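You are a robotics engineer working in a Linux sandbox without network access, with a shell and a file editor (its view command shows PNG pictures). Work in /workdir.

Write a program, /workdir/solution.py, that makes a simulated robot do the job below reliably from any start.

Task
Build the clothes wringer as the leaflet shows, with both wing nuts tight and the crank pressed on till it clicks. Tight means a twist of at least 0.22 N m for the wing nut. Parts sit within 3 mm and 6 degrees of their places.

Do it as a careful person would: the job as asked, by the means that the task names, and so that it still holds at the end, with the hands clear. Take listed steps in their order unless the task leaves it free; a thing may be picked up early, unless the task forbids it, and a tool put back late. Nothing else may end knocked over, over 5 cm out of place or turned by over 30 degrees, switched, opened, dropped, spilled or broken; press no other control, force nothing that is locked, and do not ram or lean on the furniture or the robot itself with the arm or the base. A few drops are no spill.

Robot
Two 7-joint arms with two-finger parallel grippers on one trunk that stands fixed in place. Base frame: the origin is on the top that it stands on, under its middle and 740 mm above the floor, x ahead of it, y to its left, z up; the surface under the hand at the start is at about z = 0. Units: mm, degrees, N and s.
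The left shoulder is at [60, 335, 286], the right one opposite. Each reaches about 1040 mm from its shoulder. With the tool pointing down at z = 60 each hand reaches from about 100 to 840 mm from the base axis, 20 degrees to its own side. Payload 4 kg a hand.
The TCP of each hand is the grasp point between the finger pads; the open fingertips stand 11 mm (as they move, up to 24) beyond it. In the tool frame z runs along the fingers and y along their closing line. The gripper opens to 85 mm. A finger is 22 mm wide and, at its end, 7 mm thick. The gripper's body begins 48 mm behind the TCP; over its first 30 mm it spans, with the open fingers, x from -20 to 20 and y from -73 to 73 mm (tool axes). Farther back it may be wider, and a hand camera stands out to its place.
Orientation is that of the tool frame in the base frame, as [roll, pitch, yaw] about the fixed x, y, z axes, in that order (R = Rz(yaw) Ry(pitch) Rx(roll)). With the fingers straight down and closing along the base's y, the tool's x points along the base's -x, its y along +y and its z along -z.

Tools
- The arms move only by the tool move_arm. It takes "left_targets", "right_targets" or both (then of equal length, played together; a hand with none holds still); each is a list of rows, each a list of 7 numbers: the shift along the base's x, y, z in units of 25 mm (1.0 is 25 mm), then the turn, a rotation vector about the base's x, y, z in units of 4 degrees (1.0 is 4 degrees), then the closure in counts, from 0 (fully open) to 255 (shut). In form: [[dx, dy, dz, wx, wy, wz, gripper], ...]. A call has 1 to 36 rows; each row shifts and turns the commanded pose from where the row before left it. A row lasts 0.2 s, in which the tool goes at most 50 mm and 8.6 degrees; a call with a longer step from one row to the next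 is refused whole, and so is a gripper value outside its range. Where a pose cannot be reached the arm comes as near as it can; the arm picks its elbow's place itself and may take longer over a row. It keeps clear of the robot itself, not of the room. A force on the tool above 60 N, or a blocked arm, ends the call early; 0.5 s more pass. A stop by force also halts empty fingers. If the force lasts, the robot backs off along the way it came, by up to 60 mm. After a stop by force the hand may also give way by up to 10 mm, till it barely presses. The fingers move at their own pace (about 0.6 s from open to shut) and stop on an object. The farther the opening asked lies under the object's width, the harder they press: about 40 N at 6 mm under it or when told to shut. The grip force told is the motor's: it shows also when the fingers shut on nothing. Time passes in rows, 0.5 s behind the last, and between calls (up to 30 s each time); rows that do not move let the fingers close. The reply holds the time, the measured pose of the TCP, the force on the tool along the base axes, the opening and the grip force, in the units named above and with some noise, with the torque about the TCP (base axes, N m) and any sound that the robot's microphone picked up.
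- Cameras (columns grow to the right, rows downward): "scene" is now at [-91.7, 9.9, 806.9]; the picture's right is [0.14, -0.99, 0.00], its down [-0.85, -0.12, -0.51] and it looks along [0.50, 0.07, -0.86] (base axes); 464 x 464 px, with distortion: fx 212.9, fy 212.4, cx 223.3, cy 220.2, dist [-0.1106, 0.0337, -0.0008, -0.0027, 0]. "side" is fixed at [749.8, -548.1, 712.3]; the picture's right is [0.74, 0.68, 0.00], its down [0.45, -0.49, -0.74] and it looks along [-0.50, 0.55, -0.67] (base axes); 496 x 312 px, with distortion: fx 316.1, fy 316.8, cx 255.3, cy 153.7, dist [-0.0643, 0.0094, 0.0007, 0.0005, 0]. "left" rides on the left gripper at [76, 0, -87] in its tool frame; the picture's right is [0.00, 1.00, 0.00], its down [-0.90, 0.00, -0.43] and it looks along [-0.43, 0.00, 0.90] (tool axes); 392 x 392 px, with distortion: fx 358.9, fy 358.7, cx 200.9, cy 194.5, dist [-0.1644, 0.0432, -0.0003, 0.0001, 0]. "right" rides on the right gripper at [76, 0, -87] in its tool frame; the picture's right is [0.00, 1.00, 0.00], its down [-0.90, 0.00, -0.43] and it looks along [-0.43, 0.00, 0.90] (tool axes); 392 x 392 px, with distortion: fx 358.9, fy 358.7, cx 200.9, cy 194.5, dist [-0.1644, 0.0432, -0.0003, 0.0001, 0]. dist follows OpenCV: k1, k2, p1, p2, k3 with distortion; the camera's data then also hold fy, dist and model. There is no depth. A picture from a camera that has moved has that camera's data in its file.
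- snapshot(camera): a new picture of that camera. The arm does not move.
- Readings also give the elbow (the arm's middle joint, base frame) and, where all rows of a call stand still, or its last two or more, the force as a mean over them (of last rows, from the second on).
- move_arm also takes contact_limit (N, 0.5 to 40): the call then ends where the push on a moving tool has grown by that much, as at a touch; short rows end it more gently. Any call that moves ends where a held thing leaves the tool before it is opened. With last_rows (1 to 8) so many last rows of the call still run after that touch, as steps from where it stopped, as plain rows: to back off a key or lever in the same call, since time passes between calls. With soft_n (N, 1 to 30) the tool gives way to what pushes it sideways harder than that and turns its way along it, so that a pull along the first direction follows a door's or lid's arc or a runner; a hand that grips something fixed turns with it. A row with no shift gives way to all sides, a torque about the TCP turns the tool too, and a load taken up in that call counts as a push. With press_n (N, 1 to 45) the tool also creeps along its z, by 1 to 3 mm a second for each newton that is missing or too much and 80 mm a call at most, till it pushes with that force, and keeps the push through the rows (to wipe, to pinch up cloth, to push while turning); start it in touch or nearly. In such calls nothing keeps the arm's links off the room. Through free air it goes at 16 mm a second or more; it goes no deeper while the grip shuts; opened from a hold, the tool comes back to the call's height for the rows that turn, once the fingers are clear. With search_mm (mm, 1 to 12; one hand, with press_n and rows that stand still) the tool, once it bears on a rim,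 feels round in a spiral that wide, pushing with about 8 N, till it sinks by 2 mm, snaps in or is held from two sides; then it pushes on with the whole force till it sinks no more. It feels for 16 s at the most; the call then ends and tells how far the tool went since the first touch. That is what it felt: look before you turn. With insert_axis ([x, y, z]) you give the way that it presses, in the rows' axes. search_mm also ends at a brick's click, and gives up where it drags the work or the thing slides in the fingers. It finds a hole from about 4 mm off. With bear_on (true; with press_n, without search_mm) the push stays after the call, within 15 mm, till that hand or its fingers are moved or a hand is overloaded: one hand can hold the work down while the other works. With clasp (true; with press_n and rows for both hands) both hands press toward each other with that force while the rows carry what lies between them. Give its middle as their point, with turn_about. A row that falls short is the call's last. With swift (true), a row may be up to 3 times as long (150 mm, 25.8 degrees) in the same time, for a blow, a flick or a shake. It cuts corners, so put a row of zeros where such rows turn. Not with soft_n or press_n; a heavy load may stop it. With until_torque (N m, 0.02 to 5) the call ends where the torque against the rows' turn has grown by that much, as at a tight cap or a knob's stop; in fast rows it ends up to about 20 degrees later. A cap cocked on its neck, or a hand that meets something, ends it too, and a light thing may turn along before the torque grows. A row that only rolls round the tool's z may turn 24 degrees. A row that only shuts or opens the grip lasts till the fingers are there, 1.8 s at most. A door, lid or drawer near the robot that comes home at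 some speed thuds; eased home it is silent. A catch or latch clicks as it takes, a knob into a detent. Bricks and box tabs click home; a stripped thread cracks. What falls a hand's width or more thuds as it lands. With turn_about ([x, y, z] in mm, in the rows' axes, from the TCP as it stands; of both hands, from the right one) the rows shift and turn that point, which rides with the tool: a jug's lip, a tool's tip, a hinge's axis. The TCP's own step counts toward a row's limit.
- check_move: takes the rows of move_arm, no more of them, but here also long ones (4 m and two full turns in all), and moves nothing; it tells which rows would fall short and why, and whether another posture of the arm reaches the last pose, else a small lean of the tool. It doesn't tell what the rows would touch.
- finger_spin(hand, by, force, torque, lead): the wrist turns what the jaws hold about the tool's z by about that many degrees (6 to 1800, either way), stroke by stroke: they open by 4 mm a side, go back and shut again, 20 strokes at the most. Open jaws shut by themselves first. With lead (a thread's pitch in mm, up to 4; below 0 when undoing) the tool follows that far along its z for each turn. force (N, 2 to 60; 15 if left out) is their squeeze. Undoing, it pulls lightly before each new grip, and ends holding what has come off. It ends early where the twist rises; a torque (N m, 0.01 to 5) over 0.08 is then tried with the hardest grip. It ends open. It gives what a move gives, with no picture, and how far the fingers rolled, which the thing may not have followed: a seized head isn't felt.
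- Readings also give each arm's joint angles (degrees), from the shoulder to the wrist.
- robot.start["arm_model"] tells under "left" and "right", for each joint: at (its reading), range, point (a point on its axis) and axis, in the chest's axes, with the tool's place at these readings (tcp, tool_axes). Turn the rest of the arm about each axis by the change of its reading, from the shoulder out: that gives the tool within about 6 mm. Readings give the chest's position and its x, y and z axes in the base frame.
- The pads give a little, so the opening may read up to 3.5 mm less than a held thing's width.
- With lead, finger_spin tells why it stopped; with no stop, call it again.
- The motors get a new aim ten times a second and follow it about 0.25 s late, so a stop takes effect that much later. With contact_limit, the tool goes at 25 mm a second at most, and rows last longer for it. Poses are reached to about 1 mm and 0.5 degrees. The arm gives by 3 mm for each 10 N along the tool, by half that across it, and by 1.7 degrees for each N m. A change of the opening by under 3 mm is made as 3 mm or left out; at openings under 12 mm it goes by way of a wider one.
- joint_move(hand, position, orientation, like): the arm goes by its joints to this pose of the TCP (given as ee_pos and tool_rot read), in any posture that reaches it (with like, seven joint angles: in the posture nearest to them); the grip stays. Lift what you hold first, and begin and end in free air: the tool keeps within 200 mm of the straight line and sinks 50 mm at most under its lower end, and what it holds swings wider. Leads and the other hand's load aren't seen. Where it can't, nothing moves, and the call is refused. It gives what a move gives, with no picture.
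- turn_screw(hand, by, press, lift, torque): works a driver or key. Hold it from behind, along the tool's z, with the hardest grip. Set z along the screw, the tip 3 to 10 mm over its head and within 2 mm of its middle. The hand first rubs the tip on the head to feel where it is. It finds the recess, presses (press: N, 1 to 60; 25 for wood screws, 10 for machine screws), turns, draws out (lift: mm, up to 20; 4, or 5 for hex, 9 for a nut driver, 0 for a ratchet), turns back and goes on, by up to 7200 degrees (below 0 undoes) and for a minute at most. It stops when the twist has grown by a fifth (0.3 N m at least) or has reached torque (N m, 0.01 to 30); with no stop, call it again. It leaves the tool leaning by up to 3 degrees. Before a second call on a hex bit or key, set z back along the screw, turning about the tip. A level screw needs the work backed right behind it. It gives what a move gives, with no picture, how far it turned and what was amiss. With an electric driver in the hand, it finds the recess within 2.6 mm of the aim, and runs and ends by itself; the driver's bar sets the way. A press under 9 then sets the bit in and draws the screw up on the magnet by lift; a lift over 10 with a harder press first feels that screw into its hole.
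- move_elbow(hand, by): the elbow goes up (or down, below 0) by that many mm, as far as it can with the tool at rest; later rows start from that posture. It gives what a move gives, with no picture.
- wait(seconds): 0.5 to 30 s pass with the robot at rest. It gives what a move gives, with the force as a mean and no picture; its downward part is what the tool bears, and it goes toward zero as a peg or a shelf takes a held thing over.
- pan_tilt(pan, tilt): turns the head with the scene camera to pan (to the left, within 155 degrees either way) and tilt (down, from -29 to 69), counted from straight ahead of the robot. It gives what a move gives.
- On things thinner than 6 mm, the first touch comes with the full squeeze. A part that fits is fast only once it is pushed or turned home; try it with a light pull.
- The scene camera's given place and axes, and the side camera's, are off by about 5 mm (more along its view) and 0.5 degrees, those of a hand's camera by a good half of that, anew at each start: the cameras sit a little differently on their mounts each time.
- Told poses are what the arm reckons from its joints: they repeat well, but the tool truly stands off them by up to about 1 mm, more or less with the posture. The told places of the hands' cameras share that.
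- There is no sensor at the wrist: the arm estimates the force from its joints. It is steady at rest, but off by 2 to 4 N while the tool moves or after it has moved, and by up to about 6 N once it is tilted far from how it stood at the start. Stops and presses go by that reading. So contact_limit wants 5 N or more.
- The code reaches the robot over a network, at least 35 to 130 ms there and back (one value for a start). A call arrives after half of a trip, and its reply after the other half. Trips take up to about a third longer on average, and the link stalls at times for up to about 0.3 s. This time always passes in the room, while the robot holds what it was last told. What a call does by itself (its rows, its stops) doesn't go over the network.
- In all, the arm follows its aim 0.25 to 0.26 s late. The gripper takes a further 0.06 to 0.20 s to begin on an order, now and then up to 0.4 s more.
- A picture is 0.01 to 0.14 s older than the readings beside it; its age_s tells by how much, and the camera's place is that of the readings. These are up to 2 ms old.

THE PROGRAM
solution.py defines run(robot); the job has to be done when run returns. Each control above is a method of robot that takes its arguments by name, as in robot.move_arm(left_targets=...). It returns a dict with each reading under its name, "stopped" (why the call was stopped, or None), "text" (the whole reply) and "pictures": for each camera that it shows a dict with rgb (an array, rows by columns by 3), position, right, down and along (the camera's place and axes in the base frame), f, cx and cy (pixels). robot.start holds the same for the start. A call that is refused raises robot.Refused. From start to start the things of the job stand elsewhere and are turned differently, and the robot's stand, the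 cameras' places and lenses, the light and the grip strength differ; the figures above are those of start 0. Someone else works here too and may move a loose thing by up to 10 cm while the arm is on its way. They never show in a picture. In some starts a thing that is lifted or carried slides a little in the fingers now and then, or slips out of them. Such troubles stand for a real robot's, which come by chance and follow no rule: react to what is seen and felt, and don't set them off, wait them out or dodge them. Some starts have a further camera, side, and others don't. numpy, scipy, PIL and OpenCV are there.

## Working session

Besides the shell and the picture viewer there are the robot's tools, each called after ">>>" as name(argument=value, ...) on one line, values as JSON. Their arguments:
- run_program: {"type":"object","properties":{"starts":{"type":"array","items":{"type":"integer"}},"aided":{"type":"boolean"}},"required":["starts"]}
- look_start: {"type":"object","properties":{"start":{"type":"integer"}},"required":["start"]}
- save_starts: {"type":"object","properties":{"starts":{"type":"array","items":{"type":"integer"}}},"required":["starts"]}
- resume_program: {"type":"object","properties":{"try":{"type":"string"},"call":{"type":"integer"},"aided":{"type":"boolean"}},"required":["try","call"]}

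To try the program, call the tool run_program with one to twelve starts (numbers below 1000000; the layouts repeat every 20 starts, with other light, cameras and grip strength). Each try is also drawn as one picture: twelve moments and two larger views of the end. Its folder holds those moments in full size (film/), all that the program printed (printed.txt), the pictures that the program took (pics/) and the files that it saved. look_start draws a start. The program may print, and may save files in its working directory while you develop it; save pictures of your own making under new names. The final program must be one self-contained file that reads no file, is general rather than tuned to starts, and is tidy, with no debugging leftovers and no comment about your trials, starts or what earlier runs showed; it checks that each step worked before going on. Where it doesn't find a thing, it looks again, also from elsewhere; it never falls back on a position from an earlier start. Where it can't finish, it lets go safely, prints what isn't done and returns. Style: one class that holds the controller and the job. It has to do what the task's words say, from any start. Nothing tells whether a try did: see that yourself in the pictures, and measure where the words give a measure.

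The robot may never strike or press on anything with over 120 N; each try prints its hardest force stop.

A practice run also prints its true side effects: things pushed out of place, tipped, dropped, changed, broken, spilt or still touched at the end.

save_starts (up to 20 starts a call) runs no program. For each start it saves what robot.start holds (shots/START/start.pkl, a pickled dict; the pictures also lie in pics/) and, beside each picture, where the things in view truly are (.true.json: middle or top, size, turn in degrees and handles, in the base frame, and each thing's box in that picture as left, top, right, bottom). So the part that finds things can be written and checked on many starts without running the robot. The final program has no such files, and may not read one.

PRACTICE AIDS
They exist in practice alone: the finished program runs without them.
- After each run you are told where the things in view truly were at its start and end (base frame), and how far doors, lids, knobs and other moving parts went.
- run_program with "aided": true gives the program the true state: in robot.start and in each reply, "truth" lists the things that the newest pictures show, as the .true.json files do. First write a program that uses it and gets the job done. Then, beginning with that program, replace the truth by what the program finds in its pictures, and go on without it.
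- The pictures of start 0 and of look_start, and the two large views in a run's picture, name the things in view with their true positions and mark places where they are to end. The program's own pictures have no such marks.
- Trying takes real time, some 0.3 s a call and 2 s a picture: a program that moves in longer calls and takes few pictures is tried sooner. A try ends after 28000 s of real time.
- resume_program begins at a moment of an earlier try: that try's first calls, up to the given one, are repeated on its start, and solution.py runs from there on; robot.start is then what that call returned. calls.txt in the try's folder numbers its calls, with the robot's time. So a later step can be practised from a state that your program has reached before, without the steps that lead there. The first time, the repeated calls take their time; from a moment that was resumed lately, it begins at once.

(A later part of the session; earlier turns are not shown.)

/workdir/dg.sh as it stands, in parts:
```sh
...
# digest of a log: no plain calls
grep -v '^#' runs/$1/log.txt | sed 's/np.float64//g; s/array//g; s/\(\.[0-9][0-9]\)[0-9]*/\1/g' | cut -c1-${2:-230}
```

```bash
cd /workdir && sed -n 300,580p src/4_ctl.py
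```

```text
        """Opens the fingers a little, rises clear and opens them fully."""
        width = self.reading("opening")
        self.load = None
        self.grip(width + 11)
        self.rise(self.aim[2, 3] + 25, 5)
        self.rise(260)
        self.grip(85)

    def set_down(self, pose):
        """Lowers the held part to a pose till it bears, and lets go."""
        self.travel(shift(z=30) @ pose @ inv(self.load.held))
        self.watch_load()
        self.move(shift(z=8) @ pose @ inv(self.load.held), 4, contact_limit=8)
        self.move(shift(z=-3) @ pose @ inv(self.load.held), 1, contact_limit=6)
        pose = self.tool() @ self.load.held
        self.let_go()
        return pose

    def stand_up(self, thing):
        """Tips a lying part upright: a nut on to the top bar, a block where it lies."""
        if thing.name == "wing nut":
            spot = shift(z=NUT_SEAT)
        else:
            spot = inv(self.frames[self.hand]) @ shift(*thing.middle[:2], 4) @ thing.part.rests[0].pose
        plan = self.plan([thing], TIPPING_HOLDS[thing.name], [spot @ turn(Z, yaw) for yaw in range(0, 360, 20)])
        self.take(plan)
        thing.pose = level(self.set_down(self.frames[self.hand] @ plan.place))
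        thing.rest = thing.part.rests[0]
        thing.middle = apply(thing.pose @ inv(thing.rest.pose), thing.rest.middle)
        self.loose.append(thing)

    def aim_at(self, step, views):
        """The frame's pose, as the pictures show it around the step's seat."""
        others = self.assembly()[1:]
        frame = refine(views, FRAME, self.frames[self.hand], [0.8, 0.8, 0.5, 0.03, 0.03, 0.15], others, FINE)
        log('frame', six_of(inv(self.frames[self.hand]) @ frame), [round(agreement(v, FRAME, frame, others), 2) for v in views])  #DEV
        require(agreement(views[0], FRAME, frame, others) > 0.3, "the frame has moved")
        if step.guide:
            shape, place = step.guide
            frame = refine(views, shape, frame @ place, [0.8, 0.8, 0.3, 0.01, 0.01, 0.01], (), FINE) @ inv(place)
            log('guide', six_of(inv(self.frames[self.hand]) @ frame))  #DEV
        overlay(views[-1], [views[-1].blockers[-1], (step.guide[0], frame @ step.guide[1]) if step.guide else (FRAME, frame)], f'o{self.robot.n:03d}_aim', others * (not step.guide))  #DEV
        return frame

    def insert(self, step, plan):
        """Brings the held part to its seat; where it meets an edge, draws back and tries a little to one side."""
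        frame = self.frames[self.hand]
        across = np.array([Y, Z] if step.axis is X else [X, Y])

        def goal(distance, poke=(0, 0)):
            return frame @ shift(*(distance * step.axis + poke @ across)) @ plan.place @ inv(self.load.held)

        def still_to_go():
            return (inv(frame) @ self.tool() @ self.load.held - plan.place)[:3, 3] @ step.axis

        distance = step.catch + 7
        above = shift(z=max(TRAVEL - goal(distance)[2, 3], 0))
        self.travel(min((above @ shift(*side * frame[:3, 1]) @ goal(distance) for side in (70, -70)),
                        key=lambda pose: strain(self.hand, pose) + 3 * (self.room(pose, 85) < 20)))
        first = self.watch_load()
        frame = self.aim_at(step, [first])
        self.move(above @ goal(distance))
        if not self.move(goal(distance), 5, contact_limit=8):
            require(step.axis is Z, "something is in the way")
            distance = still_to_go() + 7
            self.move(goal(distance), 2)
        for poke in POKES:
            frame = self.aim_at(step, [first, self.watch_load()])
            self.move(goal(distance, poke), 2)
            self.move(goal(plan.lift or -3, poke), 1.3, contact_limit=6)
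            log('POKE', step.name, poke, round(still_to_go() - plan.lift, 2))  #DEV
            if still_to_go() < plan.lift + (6 if step.axis is X else 2.5):
                return
            distance = still_to_go() + 7
            self.move(goal(distance, poke), 2)
        self.move(goal(max(distance, step.catch + 7)), 3)
        raise RuntimeError("it does not go in")

    def see_seated(self, step):
        """The part's pose if the camera sees it in its seat, else None."""
        view, others, found = self.look(), self.assembly(), []
        for seat in [self.frames[self.hand] @ step.seat @ way for way in step.ways]:
            pose = refine([view], step.part, seat, step.play, others, (8, 6, *FINE))
            edges, colour = agreement(view, step.part, pose, others), colour_share(view, step.part, pose, others)
            found.append((edges + colour, edges > 0.4 and colour > 0.25 and norm((pose - seat)[:3, 3]) < 5, pose))
        _, fits, pose = max(found, key=lambda entry: entry[0])
        log('SEATED', step.name, fits, six_of(inv(self.frames[self.hand] @ step.seat) @ pose), round(agreement(view, step.part, pose, others), 2), round(colour_share(view, step.part, pose, others), 2), truly(self, step.name, pose))  #DEV
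        overlay(view, [(step.part, pose)], f'o{self.robot.n:03d}_seated', others)  #DEV
        return pose if fits else None

    def seated(self, step):
        """Whether the part is seen in its seat from either of two places above it."""
        point = apply(self.frames[self.hand], step.seat[:3, 3] * [1.25, 1, 1])
        for vantage in self.vantages(point, 400)[:2]:
            self.travel(vantage)
            if self.see_seated(step) is not None:
                return True
        return False

    # ------------------------------------------------------------ the wing nuts and the crank

    def twist(self):
        """The torque against turning clockwise, as the resting arm reads it."""
        self.follow([self.aim] * 2)
        return self.reading("torque")[2]

    def roll(self, angle, pace, sink=0.0, **options):
        """Turns the tool clockwise about the vertical, sinking evenly."""
        count, start = int(np.ceil(abs(angle) / pace)), self.aim
        shares = np.arange(1, count + 1) / count
        return self.follow([about(start, np.array([0, 0, -sink, 0, 0, -angle]) * share) for share in shares], **options)

    def spare_roll(self, tool=None):
        """How far the wrist can comfortably go on turning clockwise."""
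        tool = self.aim if tool is None else tool
        return 90 + wrap(yaw_of(tool) - easy_yaw(self.hand, tool))

    def stroke(self, height):
        """Turns the gripped nut, which is so high above its seat, till the wrist ends or the twist rises."""
        while self.spare_roll() > 5:
            angle = self.spare_roll()
            if not self.roll(angle, 12 if height > 2 else 5, angle * PITCH / 360, until_torque=0.35):
                for _ in range(6):
                    self.roll(1.5, 1.5)
                    if self.twist() > 0.6:
                        return
                if self.twist() > 0.42:
                    return

    def tighten(self, step):
        """Screws the nut down by half turns, till the twist that it bears is well over what is asked."""
        frame, hold = self.frames[self.hand], NUT_HOLDS[0]
        stud = apply(frame, step.seat[:3, 3])
        self.travel(tool_at(stud + 70 * Z, easy_yaw(self.hand, tool_at(stud, 0)) + 45))
        nut = self.see_seated(step)
        require(nut is not None, "it is not on its stud")
        height = nut[2, 3] - NUT_SEAT
        goal = min((level(nut) @ t @ hold.tool for t in (shift(), HALF_TURN)), key=lambda t: abs(self.spare_roll(t) - 120))
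        self.grip(hold.width + 12)
        self.move(shift(z=25) @ goal)
        self.move(goal, 2.5, contact_limit=8)
        require(norm((self.tool() - goal)[:3, 3]) < 3, "the fingers met something")
        for count in range(22):
            self.grip(hold.width - hold.squeeze)
            require(self.gripping() and self.reading("opening") > hold.width - 4, "the fingers missed its wings")
            if count < 2:
                self.move(shift(z=-1) @ self.aim)
            before = self.spare_roll()
            self.stroke(height)
            height -= (before - self.spare_roll()) * PITCH / 360
            loaded = self.twist()
            self.grip(hold.width + 12)
            twist = loaded - self.twist()
            log('STROKE', round(height, 2), loaded, round(twist, 2))  #DEV
            if loaded > 0.42 and twist > 0.28:
                return self.let_go()
            self.roll(-180 if self.spare_roll() < 30 else 1, 12)
        raise RuntimeError("it does not get tight")

    def press_crank(self):
        """Pushes the held crank along the roller, ever harder, till it clicks; takes it off again if it does not."""
        out, start = self.frames[self.hand][:3, 0], self.aim
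        for depth in range(4, 40, 4):
            free = self.follow([shift(*(back - depth) * out) @ start for back in (3, 2, 1, 0, 0, 0)])
            if any(sound in self.state["text"].partition("heard")[2] for sound in ("snap", "click")):
                return self.move(self.tool(), 3)
            if not free:
                break
            self.aim = shift(*-depth * out) @ start
        self.move(shift(*30 * out) @ start, 3)
        raise RuntimeError("it does not click")

    def hang_crank(self, step):
        """Turns the crank by its hub till it hangs down, with the roller drawn back to the middle."""
        seat, width = self.frames[self.hand] @ step.seat, HUB_HOLD.width

        def tool(roll, out=0.0, aside=0.0):
            return seat @ shift(out, aside) @ turn(X, roll) @ HUB_HOLD.tool

        def effort(roll):
            return strain(self.hand, tool(roll)) + 3 * (self.room(tool(roll), width + 12) < 3) + (roll / 80) ** 2

        if not self.load:
            self.travel(shift(z=40) @ tool(min(range(-40, 41, 8), key=effort), 10))
        self.load = None
        self.grip(width + 12)
        for _ in range(8):
            crank = self.see_seated(step)
            require(crank is not None, "it is not on the roller")
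            out, aside, _, rolled = six_of(inv(seat) @ crank)[:4]
            if abs(rolled) < 3 and abs(out) < 1.5:
                self.move(self.aim @ shift(z=-30), 5)
                return self.let_go()
            by = np.clip(-rolled, -32, 32)
            start = min(range(-48, 49, 8), key=lambda roll: effort(roll) + effort(roll + by) + 9 * (abs(rolled - roll) > 94))
            require(self.move(tool(start, out, aside), 3, contact_limit=10), "the fingers met something")
            self.grip(width - HUB_HOLD.squeeze)
            self.follow([tool(start + by * share, out * (1 - share), aside) for share in np.minimum(np.arange(1, 12) / 9, 1)])
            self.grip(width + 12)
        raise RuntimeError("it does not turn down")

    # ------------------------------------------------------------ the job

    def prepare(self, again):
        if not again:
            self.use("left")
            self.look_round(0)
        self.choose_crank_end()

    def fit_part(self, step, again):
        if again and self.seated(step):
            return
        things = [thing for thing in self.loose if thing.name == step.name]
        require(things, "it is not to be seen")
        places = [step.seat @ t for t in step.turns]
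        plan = self.plan(things, step.holds, places, step.lifts) if len(things) > 1 else None
        thing = plan.thing if plan and plan.hand else things[0]
        self.inspect(thing)
        if step.name in TIPPING_HOLDS and abs(thing.pose[2, 2]) < 0.7:
            self.stand_up(thing)
        plan = self.plan([thing], step.holds, places, step.lifts)
        self.take(plan)
        self.insert(step, plan)
        if step.name == "crank":
            return self.press_crank()
        self.let_go()
        require(self.see_seated(step) is not None or self.seated(step), "it does not sit in its place")

    def recover(self):
        """Puts back what the hand holds, and brings the hand up clear."""
        if self.load and self.gripping():
            self.set_down(self.load.origin)
        else:
            self.let_go()

    def persist(self, name, action):
        """Does something; where that fails, looks round and has another go, with the same hand to begin."""
        for attempt in range(5):
            try:
                if attempt:
                    hand = self.hand
                    self.recover()
                    self.look_round(attempt - 1)
                    self.use(hand)
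                return action(attempt > 0)
            except (RuntimeError, self.robot.Refused) as trouble:
                print(f"{name}: {trouble}")
                log('TROUBLE', name, trouble)  #DEV
        raise RuntimeError(name)

    def do_step(self, step):
        self.persist(step.name, lambda again: self.fit_part(step, again))
        if step.name == "wing nut":
            keep(self, 'nut on')  #DEV
            self.persist(step.name, lambda again: self.tighten(step))
        if step.name == "crank":
            self.persist(step.name, lambda again: self.hang_crank(step))
        self.built.append((step.part, step.seat))

    def build(self):
        try:
            if not self.frames:  #DEV0
                self.persist("looking round", self.prepare)
            while self.todo:
                keep(self, self.todo[0].name)  #DEV
                self.do_step(self.todo[0])
                self.todo.pop(0)
            print("The wringer is built.")
        except RuntimeError:
            print("Not done:", ", ".join(step.name for step in self.todo))
            self.recover()
        self.park()


def run(robot):
    return dev_run(robot)  #DEV
    Wringer(robot).build()
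```

```bash
cd /workdir && grep -n "KEEP" runs/023_start9/log.txt; awk '/KEEP wing nut/{f=1} f' runs/023_start9/log.txt | sed 's/np.float64//g; s/array//g; s/\(\.[0-9][0-9]\)[0-9]*/\1/g' | cut -c1-260 | awk '/TROUBLE/{c++} c<1' | tail -n 150
```

```text
74:==== KEEP drip pan 56
121:==== KEEP bearing block 91
174:==== KEEP bearing block 128
252:==== KEEP crank roller 182
297:==== KEEP top roller 215
345:==== KEEP pressure block 251
391:==== KEEP pressure block 284
449:==== KEEP leaf spring 324
493:==== KEEP top bar 356
537:==== KEEP wing nut 388
590:==== KEEP nut on 426
frame [-0.05 0.16 0.01 -0. 0. 0.05] [0.85]
guide [0.23 0.43 -0.01 -0. 0. 0.05]
#417 t772/907 4 r [284.5 29.6 291.3] [179.7 0. 69.2] F [-0.2 0.1 0.7] T [-0.16 -0.06 0.05] o 40.0 37.2 j [-26 89 9 74 3]
#418 t775/911 12 r {'contact_limit': 8} [284.3 29.5 238.5] [179.8 -0.4 69.2] F [-0.3 0.5 1.2] T [-0.09 -0.05 0.01] o 40.0 36.2 j [-26 96 10 65 1]
#419 snap right
watch [-0.41 -0.02 0.62 -0.05 0.03 0.12] 0.74 0.89 TRUE [285.0, 30.0, 219.0] y-21.0 t1 d[0.7 0.16 -1.16]
frame [-0.16 0.18 -0.02 -0. 0. 0.02] [0.83, 0.86]
guide [-0.13 0.13 -0.06 -0. 0. 0.02]
#420 t776/913 2 r [284.3 29.5 238.7] [179.8 -0.4 69.2] F [-0.2 0.7 1.1] T [-0.12 -0.02 0.02] o 40.0 36.2 j [-26 96 10 65 1]
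#421 t780/921 18 r {'contact_limit': 6} [285. 29.9 220.3] [179.9 -0.4 69.2] F [-0.7 -0.4 0.2] T [0.06 -0.02 0.14] o 40.0 36.5 j [-26 98 11 62 1] stopped in row 16 (right hand): the force on the tool changed by as much as was asked; the commanded pose now
POKE wing nut (0, 0) 0.61
#422 t781/923 3 r [285. 28.8 220.2] [179.9 -0.4 69.2] F [-0.08 0.29 -0.96] T [-0.14 0.03 -0.04] o 51.5 0.1 j [-26 98 11 62 1]
#423 t783/924 6 r [284.4 29.1 245.6] [179.8 -0.4 69.2] F [-0.4 2.2 -0.3] T [-0.29 -0.21 -0.06] o 51.5 0.0 j [-26 95 10 66 2]
#424 t784/925 2 r [284.5 29.4 260. ] [179.9 -0.4 69.2] F [-0.1 0.1 -0.1] T [-0.12 0. 0.07] o 51.5 0.0 j [-26 93 10 68 2]
#425 t786/926 3 r [284.5 29.4 260. ] [179.9 -0.4 69.2] F [-0.17 0.19 -0.08] T [-0.12 -0.03 0.05] o 85.1 0.0 j [-26 93 10 68 2]
#426 snap right
SEATED wing nut True [0.01 0.36 0.2 -0.01 0.02 59.39] 0.91 0.78 TRUE [285.0, 31.0, 201.0] y-21.0 t0 d[0.05 -0.69 -0.7 ]
==== KEEP nut on 426
#427 t788/929 3 r [284.2 29. 289.9] [179.9 -0.5 69.2] F [0.6 -0.5 -1.9] T [-0.08 0.1 0.1 ] o 85.1 0.1 j [-27 89 9 74 3]
#428 t790/931 6 r [285.4 29.7 290. ] [179.8 0.3 108.2] F [0.2 0.4 -0.9] T [-0.14 0.01 0.02] o 85.1 0.1 j [-34 88 12 75 39]
#429 t791/932 move_elbow r {'by': 300} [285.2 29.8 290.1] [179.8 0.3 108.2] F [0.6 0.1 -1.8] T [-0.13 0. -0.08] o 85.1 0.0 j [-17 89 6 74 45]
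#430 t792/933 3 r [285. 30.5 259.8] [-179.9 0.1 108.2] F [0.8 1. -0.4] T [-0.07 0.16 -0.01] o 85.1 0.1 j [-17 93 6 69 44]
#431 snap right
SEATED wing nut True [-0.1 0.17 -0.32 -0.01 0.02 59.68] 0.91 0.77 TRUE [285.0, 31.0, 201.0] y-21.0 t0 d[0.26 -0.69 -0.18]
#432 t795/936 3 r [285. 30.4 259.8] [-179.9 0.1 108.2] F [0.76 1. -0.47] T [-0.07 0.15 0.01] o 52.4 0.0 j [-17 93 6 69 44]
#433 t797/938 6 r [284.8 30.7 241.8] [179.8 0.1 69.1] F [0.4 0.7 0.3] T [-0.18 0.07 -0.1 ] o 52.4 0.1 j [-7 95 3 65 8]
#434 t800/941 11 r {'contact_limit': 8} [284.9 30.9 217.5] [179.8 0. 69.2] F [0.1 1.1 1.3] T [-0.21 0. 0.12] o 52.4 0.0 j [-7 98 3 61 8]
#435 t802/944 3 r [285.3 30.6 217.6] [179.9 0.1 69.1] F [0.47 0.42 0.64] T [-0.16 -0.14 0.01] o 39.6 36.1 j [-7 98 3 61 8]
#436 t803/946 2 r [285.3 30.6 217.6] [179.9 0.1 69.1] F [-0.6 -0.1 2.9] T [-0.19 -0.13 0.01] o 39.6 35.6 j [-7 98 3 61 8]
#437 t805/952 8 r {'until_torque': 0.35} [285.3 30.6 217.2] [179.9 -0.3 -26.9] F [-1. -0.5 3.9] T [-0.13 -0.03 0.02] o 39.6 36.6 j [12 98 -5 61 -80]
#438 t806/954 2 r [285.3 30.6 217.2] [179.9 -0.3 -26.9] F [-1.07 -0.45 3.94] T [-0.13 -0.05 0.02] o 39.6 36.4 j [12 98 -5 61 -80]
#439 t808/956 3 r [285.4 30.6 216.4] [179.9 -0.3 -26.9] F [-1.1 -0.2 0.7] T [-0.01 -0.02 0.05] o 52.4 0.1 j [12 98 -5 61 -80]
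#440 t809/957 2 r [285.4 30.6 216.3] [179.9 -0.3 -26.9] F [-0.99 -0.21 -0.1 ] T [0.03 -0.03 0.07] o 52.4 0.1 j [12 98 -5 61 -80]
STROKE 7.35 0.02 -0.05
#441 t812/959 15 r [285.2 30.3 216.6] [179.9 0.1 153.5] F [0.7 0.1 1. ] T [-0.04 0.13 0.05] o 52.4 0.1 j [-26 98 12 62 84]
#442 t814/963 3 r [285.2 30.6 216.7] [179.9 0.1 153.4] F [0.75 0.56 1.46] T [-0.09 0.1 0.03] o 39.6 35.6 j [-26 98 12 62 84]
#443 t815/965 2 r [285.2 30.6 216.6] [179.9 0.1 153.4] F [0.4 -0.2 3.8] T [-0.1 0.13 0.02] o 39.6 36.4 j [-26 98 12 62 84]
#444 t819/974 16 r {'until_torque': 0.35} [285.5 30.6 216.1] [179.9 -0.1 -27.3] F [2.4 0. 2. ] T [-0.05 -0.07 0. ] o 39.6 36.2 j [14 98 -5 61 -80]
#445 t820/976 2 r [285.5 30.6 216.1] [179.9 -0.1 -27.3] F [2.36 -0.03 2.02] T [-0.04 -0.06 -0.02] o 39.6 35.9 j [14 98 -5 61 -80]
#446 t822/979 3 r [285.5 30.6 216. ] [179.9 -0.1 -27.5] F [0.46 1.42 -1.13] T [-0.22 0.05 -0.02] o 52.4 0.0 j [14 98 -5 61 -80]
#447 t823/980 2 r [285.5 30.6 216. ] [179.9 -0.1 -27.5] F [0.44 1.6 -1.25] T [-0.22 0.05 -0.04] o 52.4 0.0 j [14 98 -5 61 -80]
STROKE 6.72 -0.02 0.02
#448 t827/982 15 r [285.1 30.7 215.1] [179.9 0. 153.5] F [-0.4 1.1 0.1] T [-0.16 -0.01 0.07] o 52.4 0.1 j [-29 98 13 62 83]
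#449 t829/986 3 r [284.8 30.7 215.1] [179.9 0. 152.9] F [-0.52 0.35 0.63] T [-0.13 0.01 0.03] o 39.6 35.7 j [-29 98 13 62 83]
#450 t833/995 15 r {'until_torque': 0.35} [286.1 30.3 214.4] [180. -0.1 -26.9] F [3.6 0.4 -1.8] T [0.11 0.19 0.01] o 39.6 35.9 j [11 99 -4 61 -80]
#451 t834/997 2 r [286.1 30.3 214.4] [180. -0.1 -26.9] F [3.56 0.42 -1.75] T [0.1 0.17 0. ] o 39.6 36.1 j [11 99 -4 61 -80]
#452 t835/999 3 r [285.1 30.3 215.2] [180. -0.1 -26.9] F [0.76 -0.25 -2.35] T [0.01 0.04 -0.02] o 52.4 0.0 j [11 99 -4 61 -80]
#453 t836/1000 2 r [285.1 30.3 215.2] [180. -0.1 -26.9] F [0.22 -0.43 -2. ] T [0.02 0.04 -0.01] o 52.4 0.0 j [11 99 -4 61 -80]
STROKE 6.1 0.0 0.01
#454 t840/1003 15 r [285.5 30.4 215.2] [-180. -0.1 153.3] F [0. 0.3 -0.4] T [-0.07 -0.02 -0.11] o 52.4 0.1 j [-29 98 13 62 83]
#455 t841/1006 3 r [285.3 30.6 215.2] [180. -0.1 153.2] F [-0.04 0.36 -0.21] T [-0.04 -0.02 -0.1 ] o 40.0 36.2 j [-29 98 13 62 83]
#456 t847/1019 16 r {'until_torque': 0.35} [285.7 30.5 214.8] [-180. -0.2 -27. ] F [2.9 0. 0.5] T [-0.13 -0.02 0.01] o 40.0 36.6 j [10 99 -4 61 -81]
#457 t848/1021 2 r [285.7 30.5 214.8] [-180. -0.2 -27. ] F [2.96 0.01 0.52] T [-0.13 -0.03 0. ] o 40.0 35.9 j [10 99 -4 61 -81]
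#458 t849/1022 3 r [284.7 30.6 214.9] [-180. -0.2 -27.1] F [-0.05 0.42 0.55] T [-0.17 -0.06 0.08] o 52.4 0.1 j [10 99 -4 61 -81]
#459 t850/1023 2 r [284.7 30.6 214.8] [-180. -0.2 -27. ] F [-0.85 0.59 0.75] T [-0.18 -0.08 0.08] o 52.4 0.1 j [10 99 -4 61 -81]
STROKE 5.47 0.0 -0.08
#460 t854/1026 15 r [285.3 30.1 215.1] [179.9 0. 153. ] F [0. 0.4 -0.4] T [-0.06 0.04 0.04] o 52.4 0.0 j [-29 98 13 62 83]
#461 t856/1028 3 r [284.5 31. 215.4] [179.9 0. 153.2] F [0.97 0.48 0.47] T [-0.09 0.12 -0.01] o 40.0 36.0 j [-29 98 13 62 83]
#462 t859/1038 15 r {'until_torque': 0.35} [286.1 30.2 214.5] [179.9 -0.4 -27. ] F [2. 0.6 -0.5] T [-0.09 -0.06 0.06] o 40.0 36.3 j [12 98 -4 61 -80]
#463 t860/1040 2 r [286. 30.2 214.5] [179.9 -0.4 -27. ] F [1.91 0.59 -0.44] T [-0.09 -0.06 0.07] o 40.0 36.0 j [12 99 -4 61 -80]
#464 t862/1041 3 r [285.1 30.5 215.7] [179.9 -0.4 -27. ] F [0.38 1.23 -0.88] T [-0.21 -0.06 -0.06] o 52.4 0.1 j [12 98 -4 61 -81]
#465 t863/1042 2 r [285. 30.5 215.7] [179.9 -0.4 -27. ] F [0.12 1.41 -0.51] T [-0.22 -0.06 -0.07] o 52.4 0.1 j [12 98 -4 61 -81]
STROKE 4.85 0.07 0.14
#466 t866/1045 15 r [285.9 30.6 215.6] [-180. 0. 153.2] F [-0.9 -0.3 0.6] T [0.04 -0.07 0.01] o 52.4 0.1 j [-29 97 13 62 83]
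#467 t868/1048 3 r [284.9 31. 215.6] [-180. 0.1 153.2] F [0.45 1.9 0.45] T [-0.23 0.12 0.05] o 40.0 36.1 j [-29 98 13 62 83]
#468 t872/1057 16 r {'until_torque': 0.35} [285.8 30.3 215.3] [180. 0. -27.2] F [2.6 0.4 0.8] T [-0.11 -0.01 0.06] o 40.0 36.6 j [12 99 -5 61 -80]
#469 t873/1059 2 r [285.8 30.3 215.3] [180. 0. -27.2] F [2.59 0.39 0.94] T [-0.11 -0.03 0.06] o 40.0 36.2 j [12 99 -5 61 -80]
#470 t874/1061 3 r [284.5 30.4 215.2] [-180. 0. -26.7] F [1.63 0.16 0.73] T [0. 0.28 -0.03] o 52.4 0.1 j [11 99 -5 61 -80]
#471 t876/1062 2 r [284.6 30.4 215.1] [-180. 0. -26.7] F [1.4 -0.1 0.9] T [0. 0.29 -0.04] o 52.4 0.0 j [11 99 -5 61 -80]
STROKE 4.22 0.06 0.1
#472 t879/1065 15 r [284.4 30.2 215. ] [179.8 -0.1 153.2] F [-1.4 0.3 -0.9] T [-0.18 -0.07 -0.15] o 52.4 0.0 j [-29 98 13 62 83]
#473 t881/1068 3 r [285.3 30.7 215.3] [180. 0. 153.2] F [-1.01 0.67 -1.12] T [-0.17 -0.24 -0.11] o 40.0 36.5 j [-29 98 13 62 83]
#474 t887/1083 16 r {'until_torque': 0.35} [285.4 30.7 214.8] [179.9 0. -26.9] F [-0.8 0.4 -0.3] T [-0.1 -0.27 0.05] o 40.0 35.6 j [12 99 -5 61 -80]
#475 t888/1086 2 r [285.4 30.7 214.8] [179.9 0. -26.9] F [-1.08 0.36 -0.29] T [-0.11 -0.28 0.05] o 40.0 36.1 j [12 99 -5 61 -80]
#476 t890/1088 3 r [285.3 31. 215.3] [179.9 0. -26.9] F [-0.8 -0.86 -0.58] T [-0.13 -0.03 -0.02] o 52.4 0.1 j [12 98 -5 61 -80]
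#477 t892/1089 2 r [285.3 30.9 215.5] [179.9 0. -26.9] F [-0.44 -0.25 0.37] T [-0.14 -0.04 -0.01] o 52.4 0.1 j [12 98 -5 61 -80]
STROKE 3.59 0.05 0.06
#478 t895/1091 15 r [285. 30.5 215.8] [179.9 0.1 153. ] F [1.6 -0.4 0.8] T [-0.06 0.3 0.04] o 52.4 0.1 j [-28 98 12 62 83]
#479 t897/1094 3 r [284.6 31. 215.8] [179.9 0.1 153. ] F [0.49 0.48 0.64] T [-0.13 0.04 0.11] o 40.0 35.7 j [-28 98 12 62 83]
#480 t901/1102 15 r {'until_torque': 0.35} [285.9 30.2 215.1] [-180. -0.4 -27. ] F [2.4 1.5 0.1] T [-0.32 -0.04 -0.02] o 40.0 35.8 j [12 99 -4 61 -80]
#481 t902/1104 2 r [285.9 30.2 215.1] [-180. -0.4 -27. ] F [2.56 1.48 0.1 ] T [-0.31 -0.04 -0.03] o 40.0 35.8 j [12 99 -4 61 -80]
#482 t904/1106 3 r [284.9 30.3 215.4] [-180. -0.4 -27. ] F [1.8 0.11 -0.1 ] T [-0.02 0.31 0.04] o 52.4 0.0 j [12 99 -4 61 -80]
#483 t904/1107 2 r [284.9 30.3 215.3] [-180. -0.4 -27. ] F [1.74 -0.61 -0.04] T [-0.02 0.29 0.05] o 52.4 0.0 j [12 99 -4 61 -80]
STROKE 2.97 -0.03 -0.08
#484 t908/1109 15 r [284.5 30.6 215.6] [-179.9 -0.1 153.5] F [-0.3 0.6 -0.7] T [-0.3 -0.09 0.04] o 52.4 0.0 j [-28 97 12 62 84]
#485 t910/1113 3 r [284.8 30.8 215.7] [-179.9 -0.2 153.4] F [-0.2 0.21 -0.34] T [-0.18 -0.04 0.07] o 40.0 36.3 j [-28 97 12 62 84]
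#486 t914/1124 16 r {'until_torque': 0.35} [285.7 30.1 215. ] [-179.9 -0.2 -27.4] F [4.3 -0.4 0.8] T [-0.09 0.13 0.01] o 40.0 36.1 j [12 99 -4 61 -81]
#487 t915/1127 2 r [285.7 30.1 215. ] [-179.9 -0.2 -27.4] F [3.77 -0.58 0.74] T [-0.08 0.12 0.03] o 40.0 36.0 j [12 99 -4 61 -81]
#488 t916/1129 3 r [284.9 30.6 214.8] [-179.8 -0.2 -26.9] F [1.2 -1.14 -0.08] T [0.09 0.15 0.03] o 52.4 0.0 j [12 99 -4 61 -80]
#489 t917/1129 2 r [284.9 30.6 214.7] [-179.9 -0.2 -26.9] F [0.6 -1.36 -0.29] T [0.08 0.18 0.04] o 52.4 0.2 j [12 99 -4 61 -80]
STROKE 2.34 0.03 -0.01
#490 t921/1132 15 r [284.5 30.5 216. ] [179.9 -0.1 153.4] F [0. 0.3 0. ] T [-0.1 0.16 -0.2 ] o 52.4 0.0 j [-29 98 13 62 83]
#491 t923/1136 3 r [284.8 30.7 215.3] [179.8 -0.1 152.9] F [-0.2 0.84 -0.6 ] T [-0.17 -0.01 -0.11] o 40.0 36.0 j [-29 98 13 62 83]
#492 t928/1151 15 r {'until_torque': 0.35} [285.9 30.3 214.7] [179.9 -0.4 -27.2] F [2. 2. -0.1] T [-0.19 -0.04 0.08] o 40.0 36.4 j [12 99 -4 61 -81]
#493 t930/1153 2 r [285.9 30.3 214.7] [179.9 -0.4 -27.2] F [1.97 2.05 -0.18] T [-0.25 -0.05 0.09] o 40.0 36.5 j [12 99 -4 61 -81]
#494 t931/1155 3 r [284.8 30.5 215.5] [180. -0.3 -27.1] F [1.29 2.36 -1.27] T [-0.45 0.16 0.05] o 52.4 0.0 j [12 99 -4 61 -81]
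#495 t932/1156 2 r [284.8 30.6 215.4] [180. -0.3 -27.1] F [1.08 2.64 -1.04] T [-0.46 0.15 0.04] o 52.4 0.0 j [12 99 -4 61 -81]
STROKE 1.72 0.09 0.05
#496 t936/1159 15 r [284.6 30.6 214.8] [179.8 0. 153.1] F [0.3 1.5 0.3] T [-0.42 0.13 -0.09] o 52.4 0.0 j [-28 98 13 62 83]
#497 t938/1163 3 r [285. 30.8 215.8] [179.8 0. 153. ] F [0.69 1.16 0.57] T [-0.22 0.12 -0.14] o 40.0 35.8 j [-28 98 12 62 83]
#498 t948/1194 36 r {'until_torque': 0.35} [285.7 30.4 214.7] [-179.8 -0.2 -26.8] F [3.8 1.6 0. ] T [-0.24 0.09 0.08] o 40.0 36.1 j [12 99 -4 60 -80]
#499 t949/1196 2 r [285.6 30.4 214.7] [-179.9 -0.3 -26.8] F [3.71 1.57 -0.05] T [-0.29 0.03 0.04] o 40.0 35.8 j [12 99 -4 60 -80]
#500 t950/1198 3 r [284.7 30.4 215.7] [-179.9 -0.3 -26.8] F [1.28 -0.22 0.05] T [-0.02 0.13 -0.11] o 52.9 0.1 j [12 99 -4 61 -80]
#501 t951/1199 2 r [284.7 30.4 215.7] [-179.9 -0.3 -26.8] F [0.8 -0.9 0.85] T [-0.01 0.13 -0.1 ] o 52.9 0.0 j [12 99 -4 61 -80]
STROKE 1.09 0.04 0.14
#502 t955/1202 15 r [285. 30.3 215.4] [179.8 0. 153.3] F [-0.2 1.1 0.8] T [-0.26 0.08 -0.09] o 52.9 0.1 j [-28 98 12 62 84]
#503 t957/1205 3 r [285.2 30.7 215.3] [179.8 0. 153.2] F [0.36 1.05 0.34] T [-0.16 0.09 -0.05] o 40.0 36.3 j [-28 98 12 62 83]
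#504 t965/1225 36 r {'until_torque': 0.35} [285.5 30.5 214.7] [179.9 -0.4 -22.2] F [3.8 0.2 -0.3] T [-0.07 0.15 0.03] o 40.0 35.9 j [11 99 -4 61 -76]
#505 t966/1228 1 r {'until_torque': 0.35} [285.5 30.5 214.7] [-180. -0.3 -27.3] F [4.5 0.1 0.4] T [-0.02 0.14 0.05] o 40.0 36.0 j [12 99 -4 61 -81]
#506 t967/1231 2 r [285.5 30.4 214.7] [-180. -0.3 -27.3] F [4.57 0.28 0.34] T [-0.06 0.12 0.03] o 40.0 36.7 j [12 99 -4 61 -81]
#507 t968/1233 3 r [284.3 30.6 215.2] [179.8 0.1 -27.3] F [0.81 -0.01 -0.76] T [-0.06 -0.13 0.02] o 51.5 0.0 j [12 98 -5 61 -80]
#508 t969/1234 2 r [284.3 30.6 215.2] [179.8 0.1 -27.3] F [-0.54 -0.03 -0.35] T [-0.05 -0.11 0.02] o 51.5 0.0 j [12 98 -5 61 -80]
STROKE 0.46 0.03 0.01
#509 t973/1236 15 r [284.3 30.3 215. ] [180. -0.1 152.9] F [0.8 1. -0.8] T [-0.09 0.16 0.07] o 51.5 0.1 j [-28 98 12 62 83]
#510 t974/1240 3 r [285.3 30.6 215.4] [179.8 -0.1 153. ] F [2.54 0.14 -1.2 ] T [-0.12 0.15 0.11] o 40.0 36.3 j [-28 98 12 62 83]
#511 t980/1254 36 r {'until_torque': 0.35} [285. 30.2 215. ] [179.9 -0.2 50.9] F [0.4 -0.3 -0.4] T [-0.03 0.24 -0.24] o 40.0 36.3 j [-6 98 3 60 -10] stopped in row 21 (right hand): the torque grew by the amount asked; the commanded pose is now the measured on
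#512 t980/1257 1 r [285. 30.3 215. ] [179.9 -0.2 50.7] F [0.8 0. -0.1] T [-0.29 -0.03 0.37] o 40.0 35.7 j [-6 98 3 60 -10]
#513 t982/1259 2 r [285. 30.3 215. ] [179.9 -0.2 50.3] F [0.79 0.18 -0.31] T [-0.02 0.28 -0.13] o 40.0 36.4 j [-6 98 3 60 -10]
#514 t982/1262 1 r [285. 30.3 215. ] [180. -0.2 49.1] F [1.7 0.5 -0.2] T [-0.23 0.19 0.19] o 40.0 35.5 j [-6 98 2 60 -11]
#515 t983/1264 2 r [285. 30.2 215. ] [-180. -0.2 48.7] F [1.59 0.54 -0.06] T [-0.08 0.37 0.14] o 40.0 34.6 j [-6 98 2 60 -12]
#516 t984/1266 1 r [285. 30.2 215. ] [-179.9 -0.2 47.4] F [2.1 1. -0.3] T [-0.26 0.33 0.17] o 40.0 35.6 j [-6 98 2 60 -13]
#517 t985/1269 2 r [285. 30.2 215. ] [-179.9 -0.2 46.9] F [2.02 0.91 -0.37] T [-0.33 0.24 0.12] o 40.0 35.8 j [-6 98 2 60 -13]
#518 t986/1271 1 r [285. 30.2 214.9] [-179.9 -0.2 45.8] F [2.1 0.3 -0.8] T [-0.22 0.23 0.08] o 40.0 35.8 j [-5 98 2 60 -14]
#519 t987/1274 2 r [284.9 30.2 214.9] [-179.8 -0.2 45.4] F [1.68 0.55 -0.84] T [-0.04 0.43 0.01] o 40.0 35.8 j [-5 98 2 60 -14]
#520 t988/1276 1 r [284.9 30.2 214.9] [-179.8 -0.2 44.1] F [1.3 -0.2 -0.5] T [-0.21 0.1 0.18] o 40.0 35.2 j [-5 98 2 60 -16]
#521 t989/1278 2 r [285. 30.1 214.8] [-179.8 -0.2 43.7] F [1.17 -0.17 -0.49] T [0.01 0.35 0.03] o 40.0 34.8 j [-5 98 2 60 -16]
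#522 t990/1281 1 r [285. 30.3 214.8] [179.9 -0.1 42.7] F [1.6 0.1 0.3] T [-0.1 0.2 0.04] o 40.0 34.5 j [-5 98 2 60 -17]
#523 t991/1283 2 r [284.9 30.2 214.8] [179.9 -0.2 42.5] F [1.42 0.18 0.34] T [-0.06 0.25 0.08] o 40.0 35.1 j [-5 98 2 60 -17]
#524 t992/1286 2 r [284.9 30.2 214.8] [-180. -0.1 42.3] F [1.27 0.07 0.35] T [-0.08 0.25 0.02] o 40.0 34.5 j [-5 98 2 60 -17]
#525 t994/1291 14 r {'until_torque': 0.35} [285.5 30.1 214.5] [179.9 -0.1 8. ] F [-0.7 0.7 0.4] T [-0.21 -0.09 0.02] o 31.5 0.0 j [2 98 -1 61 -49] stopped in row 7 (right hand): the held thing left the tool; the commanded pose is now the measured one
#526 t995/1292 1 r [285.3 30.1 214.7] [179.9 -0.1 6.5] F [0.5 -1.6 -0.2] T [0.18 0.03 -0.05] o 31.5 0.1 j [3 98 -1 61 -50]
#527 t996/1293 2 r [285.2 30.2 214.8] [179.9 -0.1 6.5] F [0.54 -1.6 -0.15] T [0.16 0.04 -0.04] o 31.5 0.0 j [3 98 -1 61 -50]
#528 t996/1293 1 r [285.3 30.1 214.7] [179.9 -0.1 5.1] F [0.2 0.4 0.3] T [-0.12 0.01 -0.13] o 31.5 0.0 j [3 98 -1 61 -52]
#529 t998/1294 2 r [285.3 30.1 214.7] [179.9 -0.1 5.1] F [0.2 0.42 0.25] T [-0.11 0.01 -0.12] o 31.5 0.1 j [3 98 -1 61 -52]
#530 t998/1295 1 r [285.3 30.1 214.7] [179.9 -0.1 3.6] F [0. 0.1 0. ] T [-0.03 -0.05 -0.08] o 31.5 0.1 j [3 98 -1 61 -53]
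#531 t999/1296 2 r [285.4 30.1 214.7] [179.9 -0.1 3.6] F [0.07 0.05 -0.09] T [-0.02 -0.05 -0.08] o 31.5 0.0 j [3 98 -1 61 -53]
#532 t1000/1296 1 r [285.2 30.1 214.6] [179.9 -0.1 2.1] F [-1.8 1. -0.4] T [-0.26 -0.17 0.02] o 31.5 0.1 j [4 98 -1 61 -54]
#533 t1001/1297 2 r [285.3 30.1 214.6] [179.9 -0.1 2.1] F [-1.74 0.92 -0.39] T [-0.25 -0.16 0.01] o 31.5 0.1 j [4 98 -1 61 -54]
#534 t1002/1298 1 r [285.2 30.1 214.6] [179.9 -0.1 0.6] F [-0.9 1.1 -0.2] T [-0.23 -0.06 0.06] o 31.5 0.1 j [4 98 -2 61 -56]
#535 t1003/1299 2 r [285.3 30.1 214.6] [179.9 -0.1 0.6] F [-0.87 1.07 -0.21] T [-0.23 -0.05 0.06] o 31.5 0.1 j [4 98 -2 61 -56]
#536 t1004/1299 1 r [285.2 30.1 214.6] [179.9 -0.1 -0.9] F [0.5 0.8 -0.5] T [-0.13 0.06 -0.01] o 31.5 0.0 j [4 98 -2 61 -57]
#537 t1005/1300 2 r [285.3 30.1 214.6] [179.9 -0.1 -0.9] F [0.55 0.83 -0.48] T [-0.13 0.08 -0.03] o 31.5 0.2 j [4 98 -2 61 -57]
#538 t1006/1301 2 r [285.3 30.1 214.6] [179.9 -0.1 -0.9] F [0.56 0.83 -0.47] T [-0.14 0.07 -0.03] o 31.5 0.0 j [4 98 -2 61 -57]
#539 t1008/1302 6 r {'until_torque': 0.35} [285.5 30.1 214.6] [180. -0.1 -26.9] F [1.4 -0.2 -0.3] T [-0.13 0.26 -0.02] o 31.5 0.0 j [10 99 -4 61 -81]
#540 t1009/1303 2 r [285.4 29.8 214.3] [179.9 -0.1 -26.9] F [1.09 -0.4 -0.07] T [-0.08 0.25 0. ] o 31.5 0.1 j [10 99 -4 61 -81]
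#541 t1010/1304 3 r [285.4 29.9 214.3] [179.9 -0.1 -26.9] F [1.12 -0.42 -0.07] T [-0.09 0.25 -0.02] o 52.9 0.1 j [10 99 -4 61 -81]
#542 t1011/1305 2 r [285.4 29.9 214.3] [179.9 -0.1 -26.9] F [1.11 -0.45 -0.09] T [-0.08 0.23 -0.01] o 52.9 0.1 j [10 99 -4 61 -81]
STROKE -0.16 0.0 0.01
#543 t1015/1308 15 r [285.8 30.4 214.8] [180. 0.2 153.2] F [0.3 1. -0.3] T [-0.23 0.05 -0.07] o 52.9 0.0 j [-31 98 14 62 82]
#544 t1016/1309 3 r [285.6 30.6 214.7] [180. 0.2 153.1] F [0.17 0.96 -0.15] T [-0.2 0.03 -0.08] o 31.5 0.1 j [-31 98 14 62 82]
```

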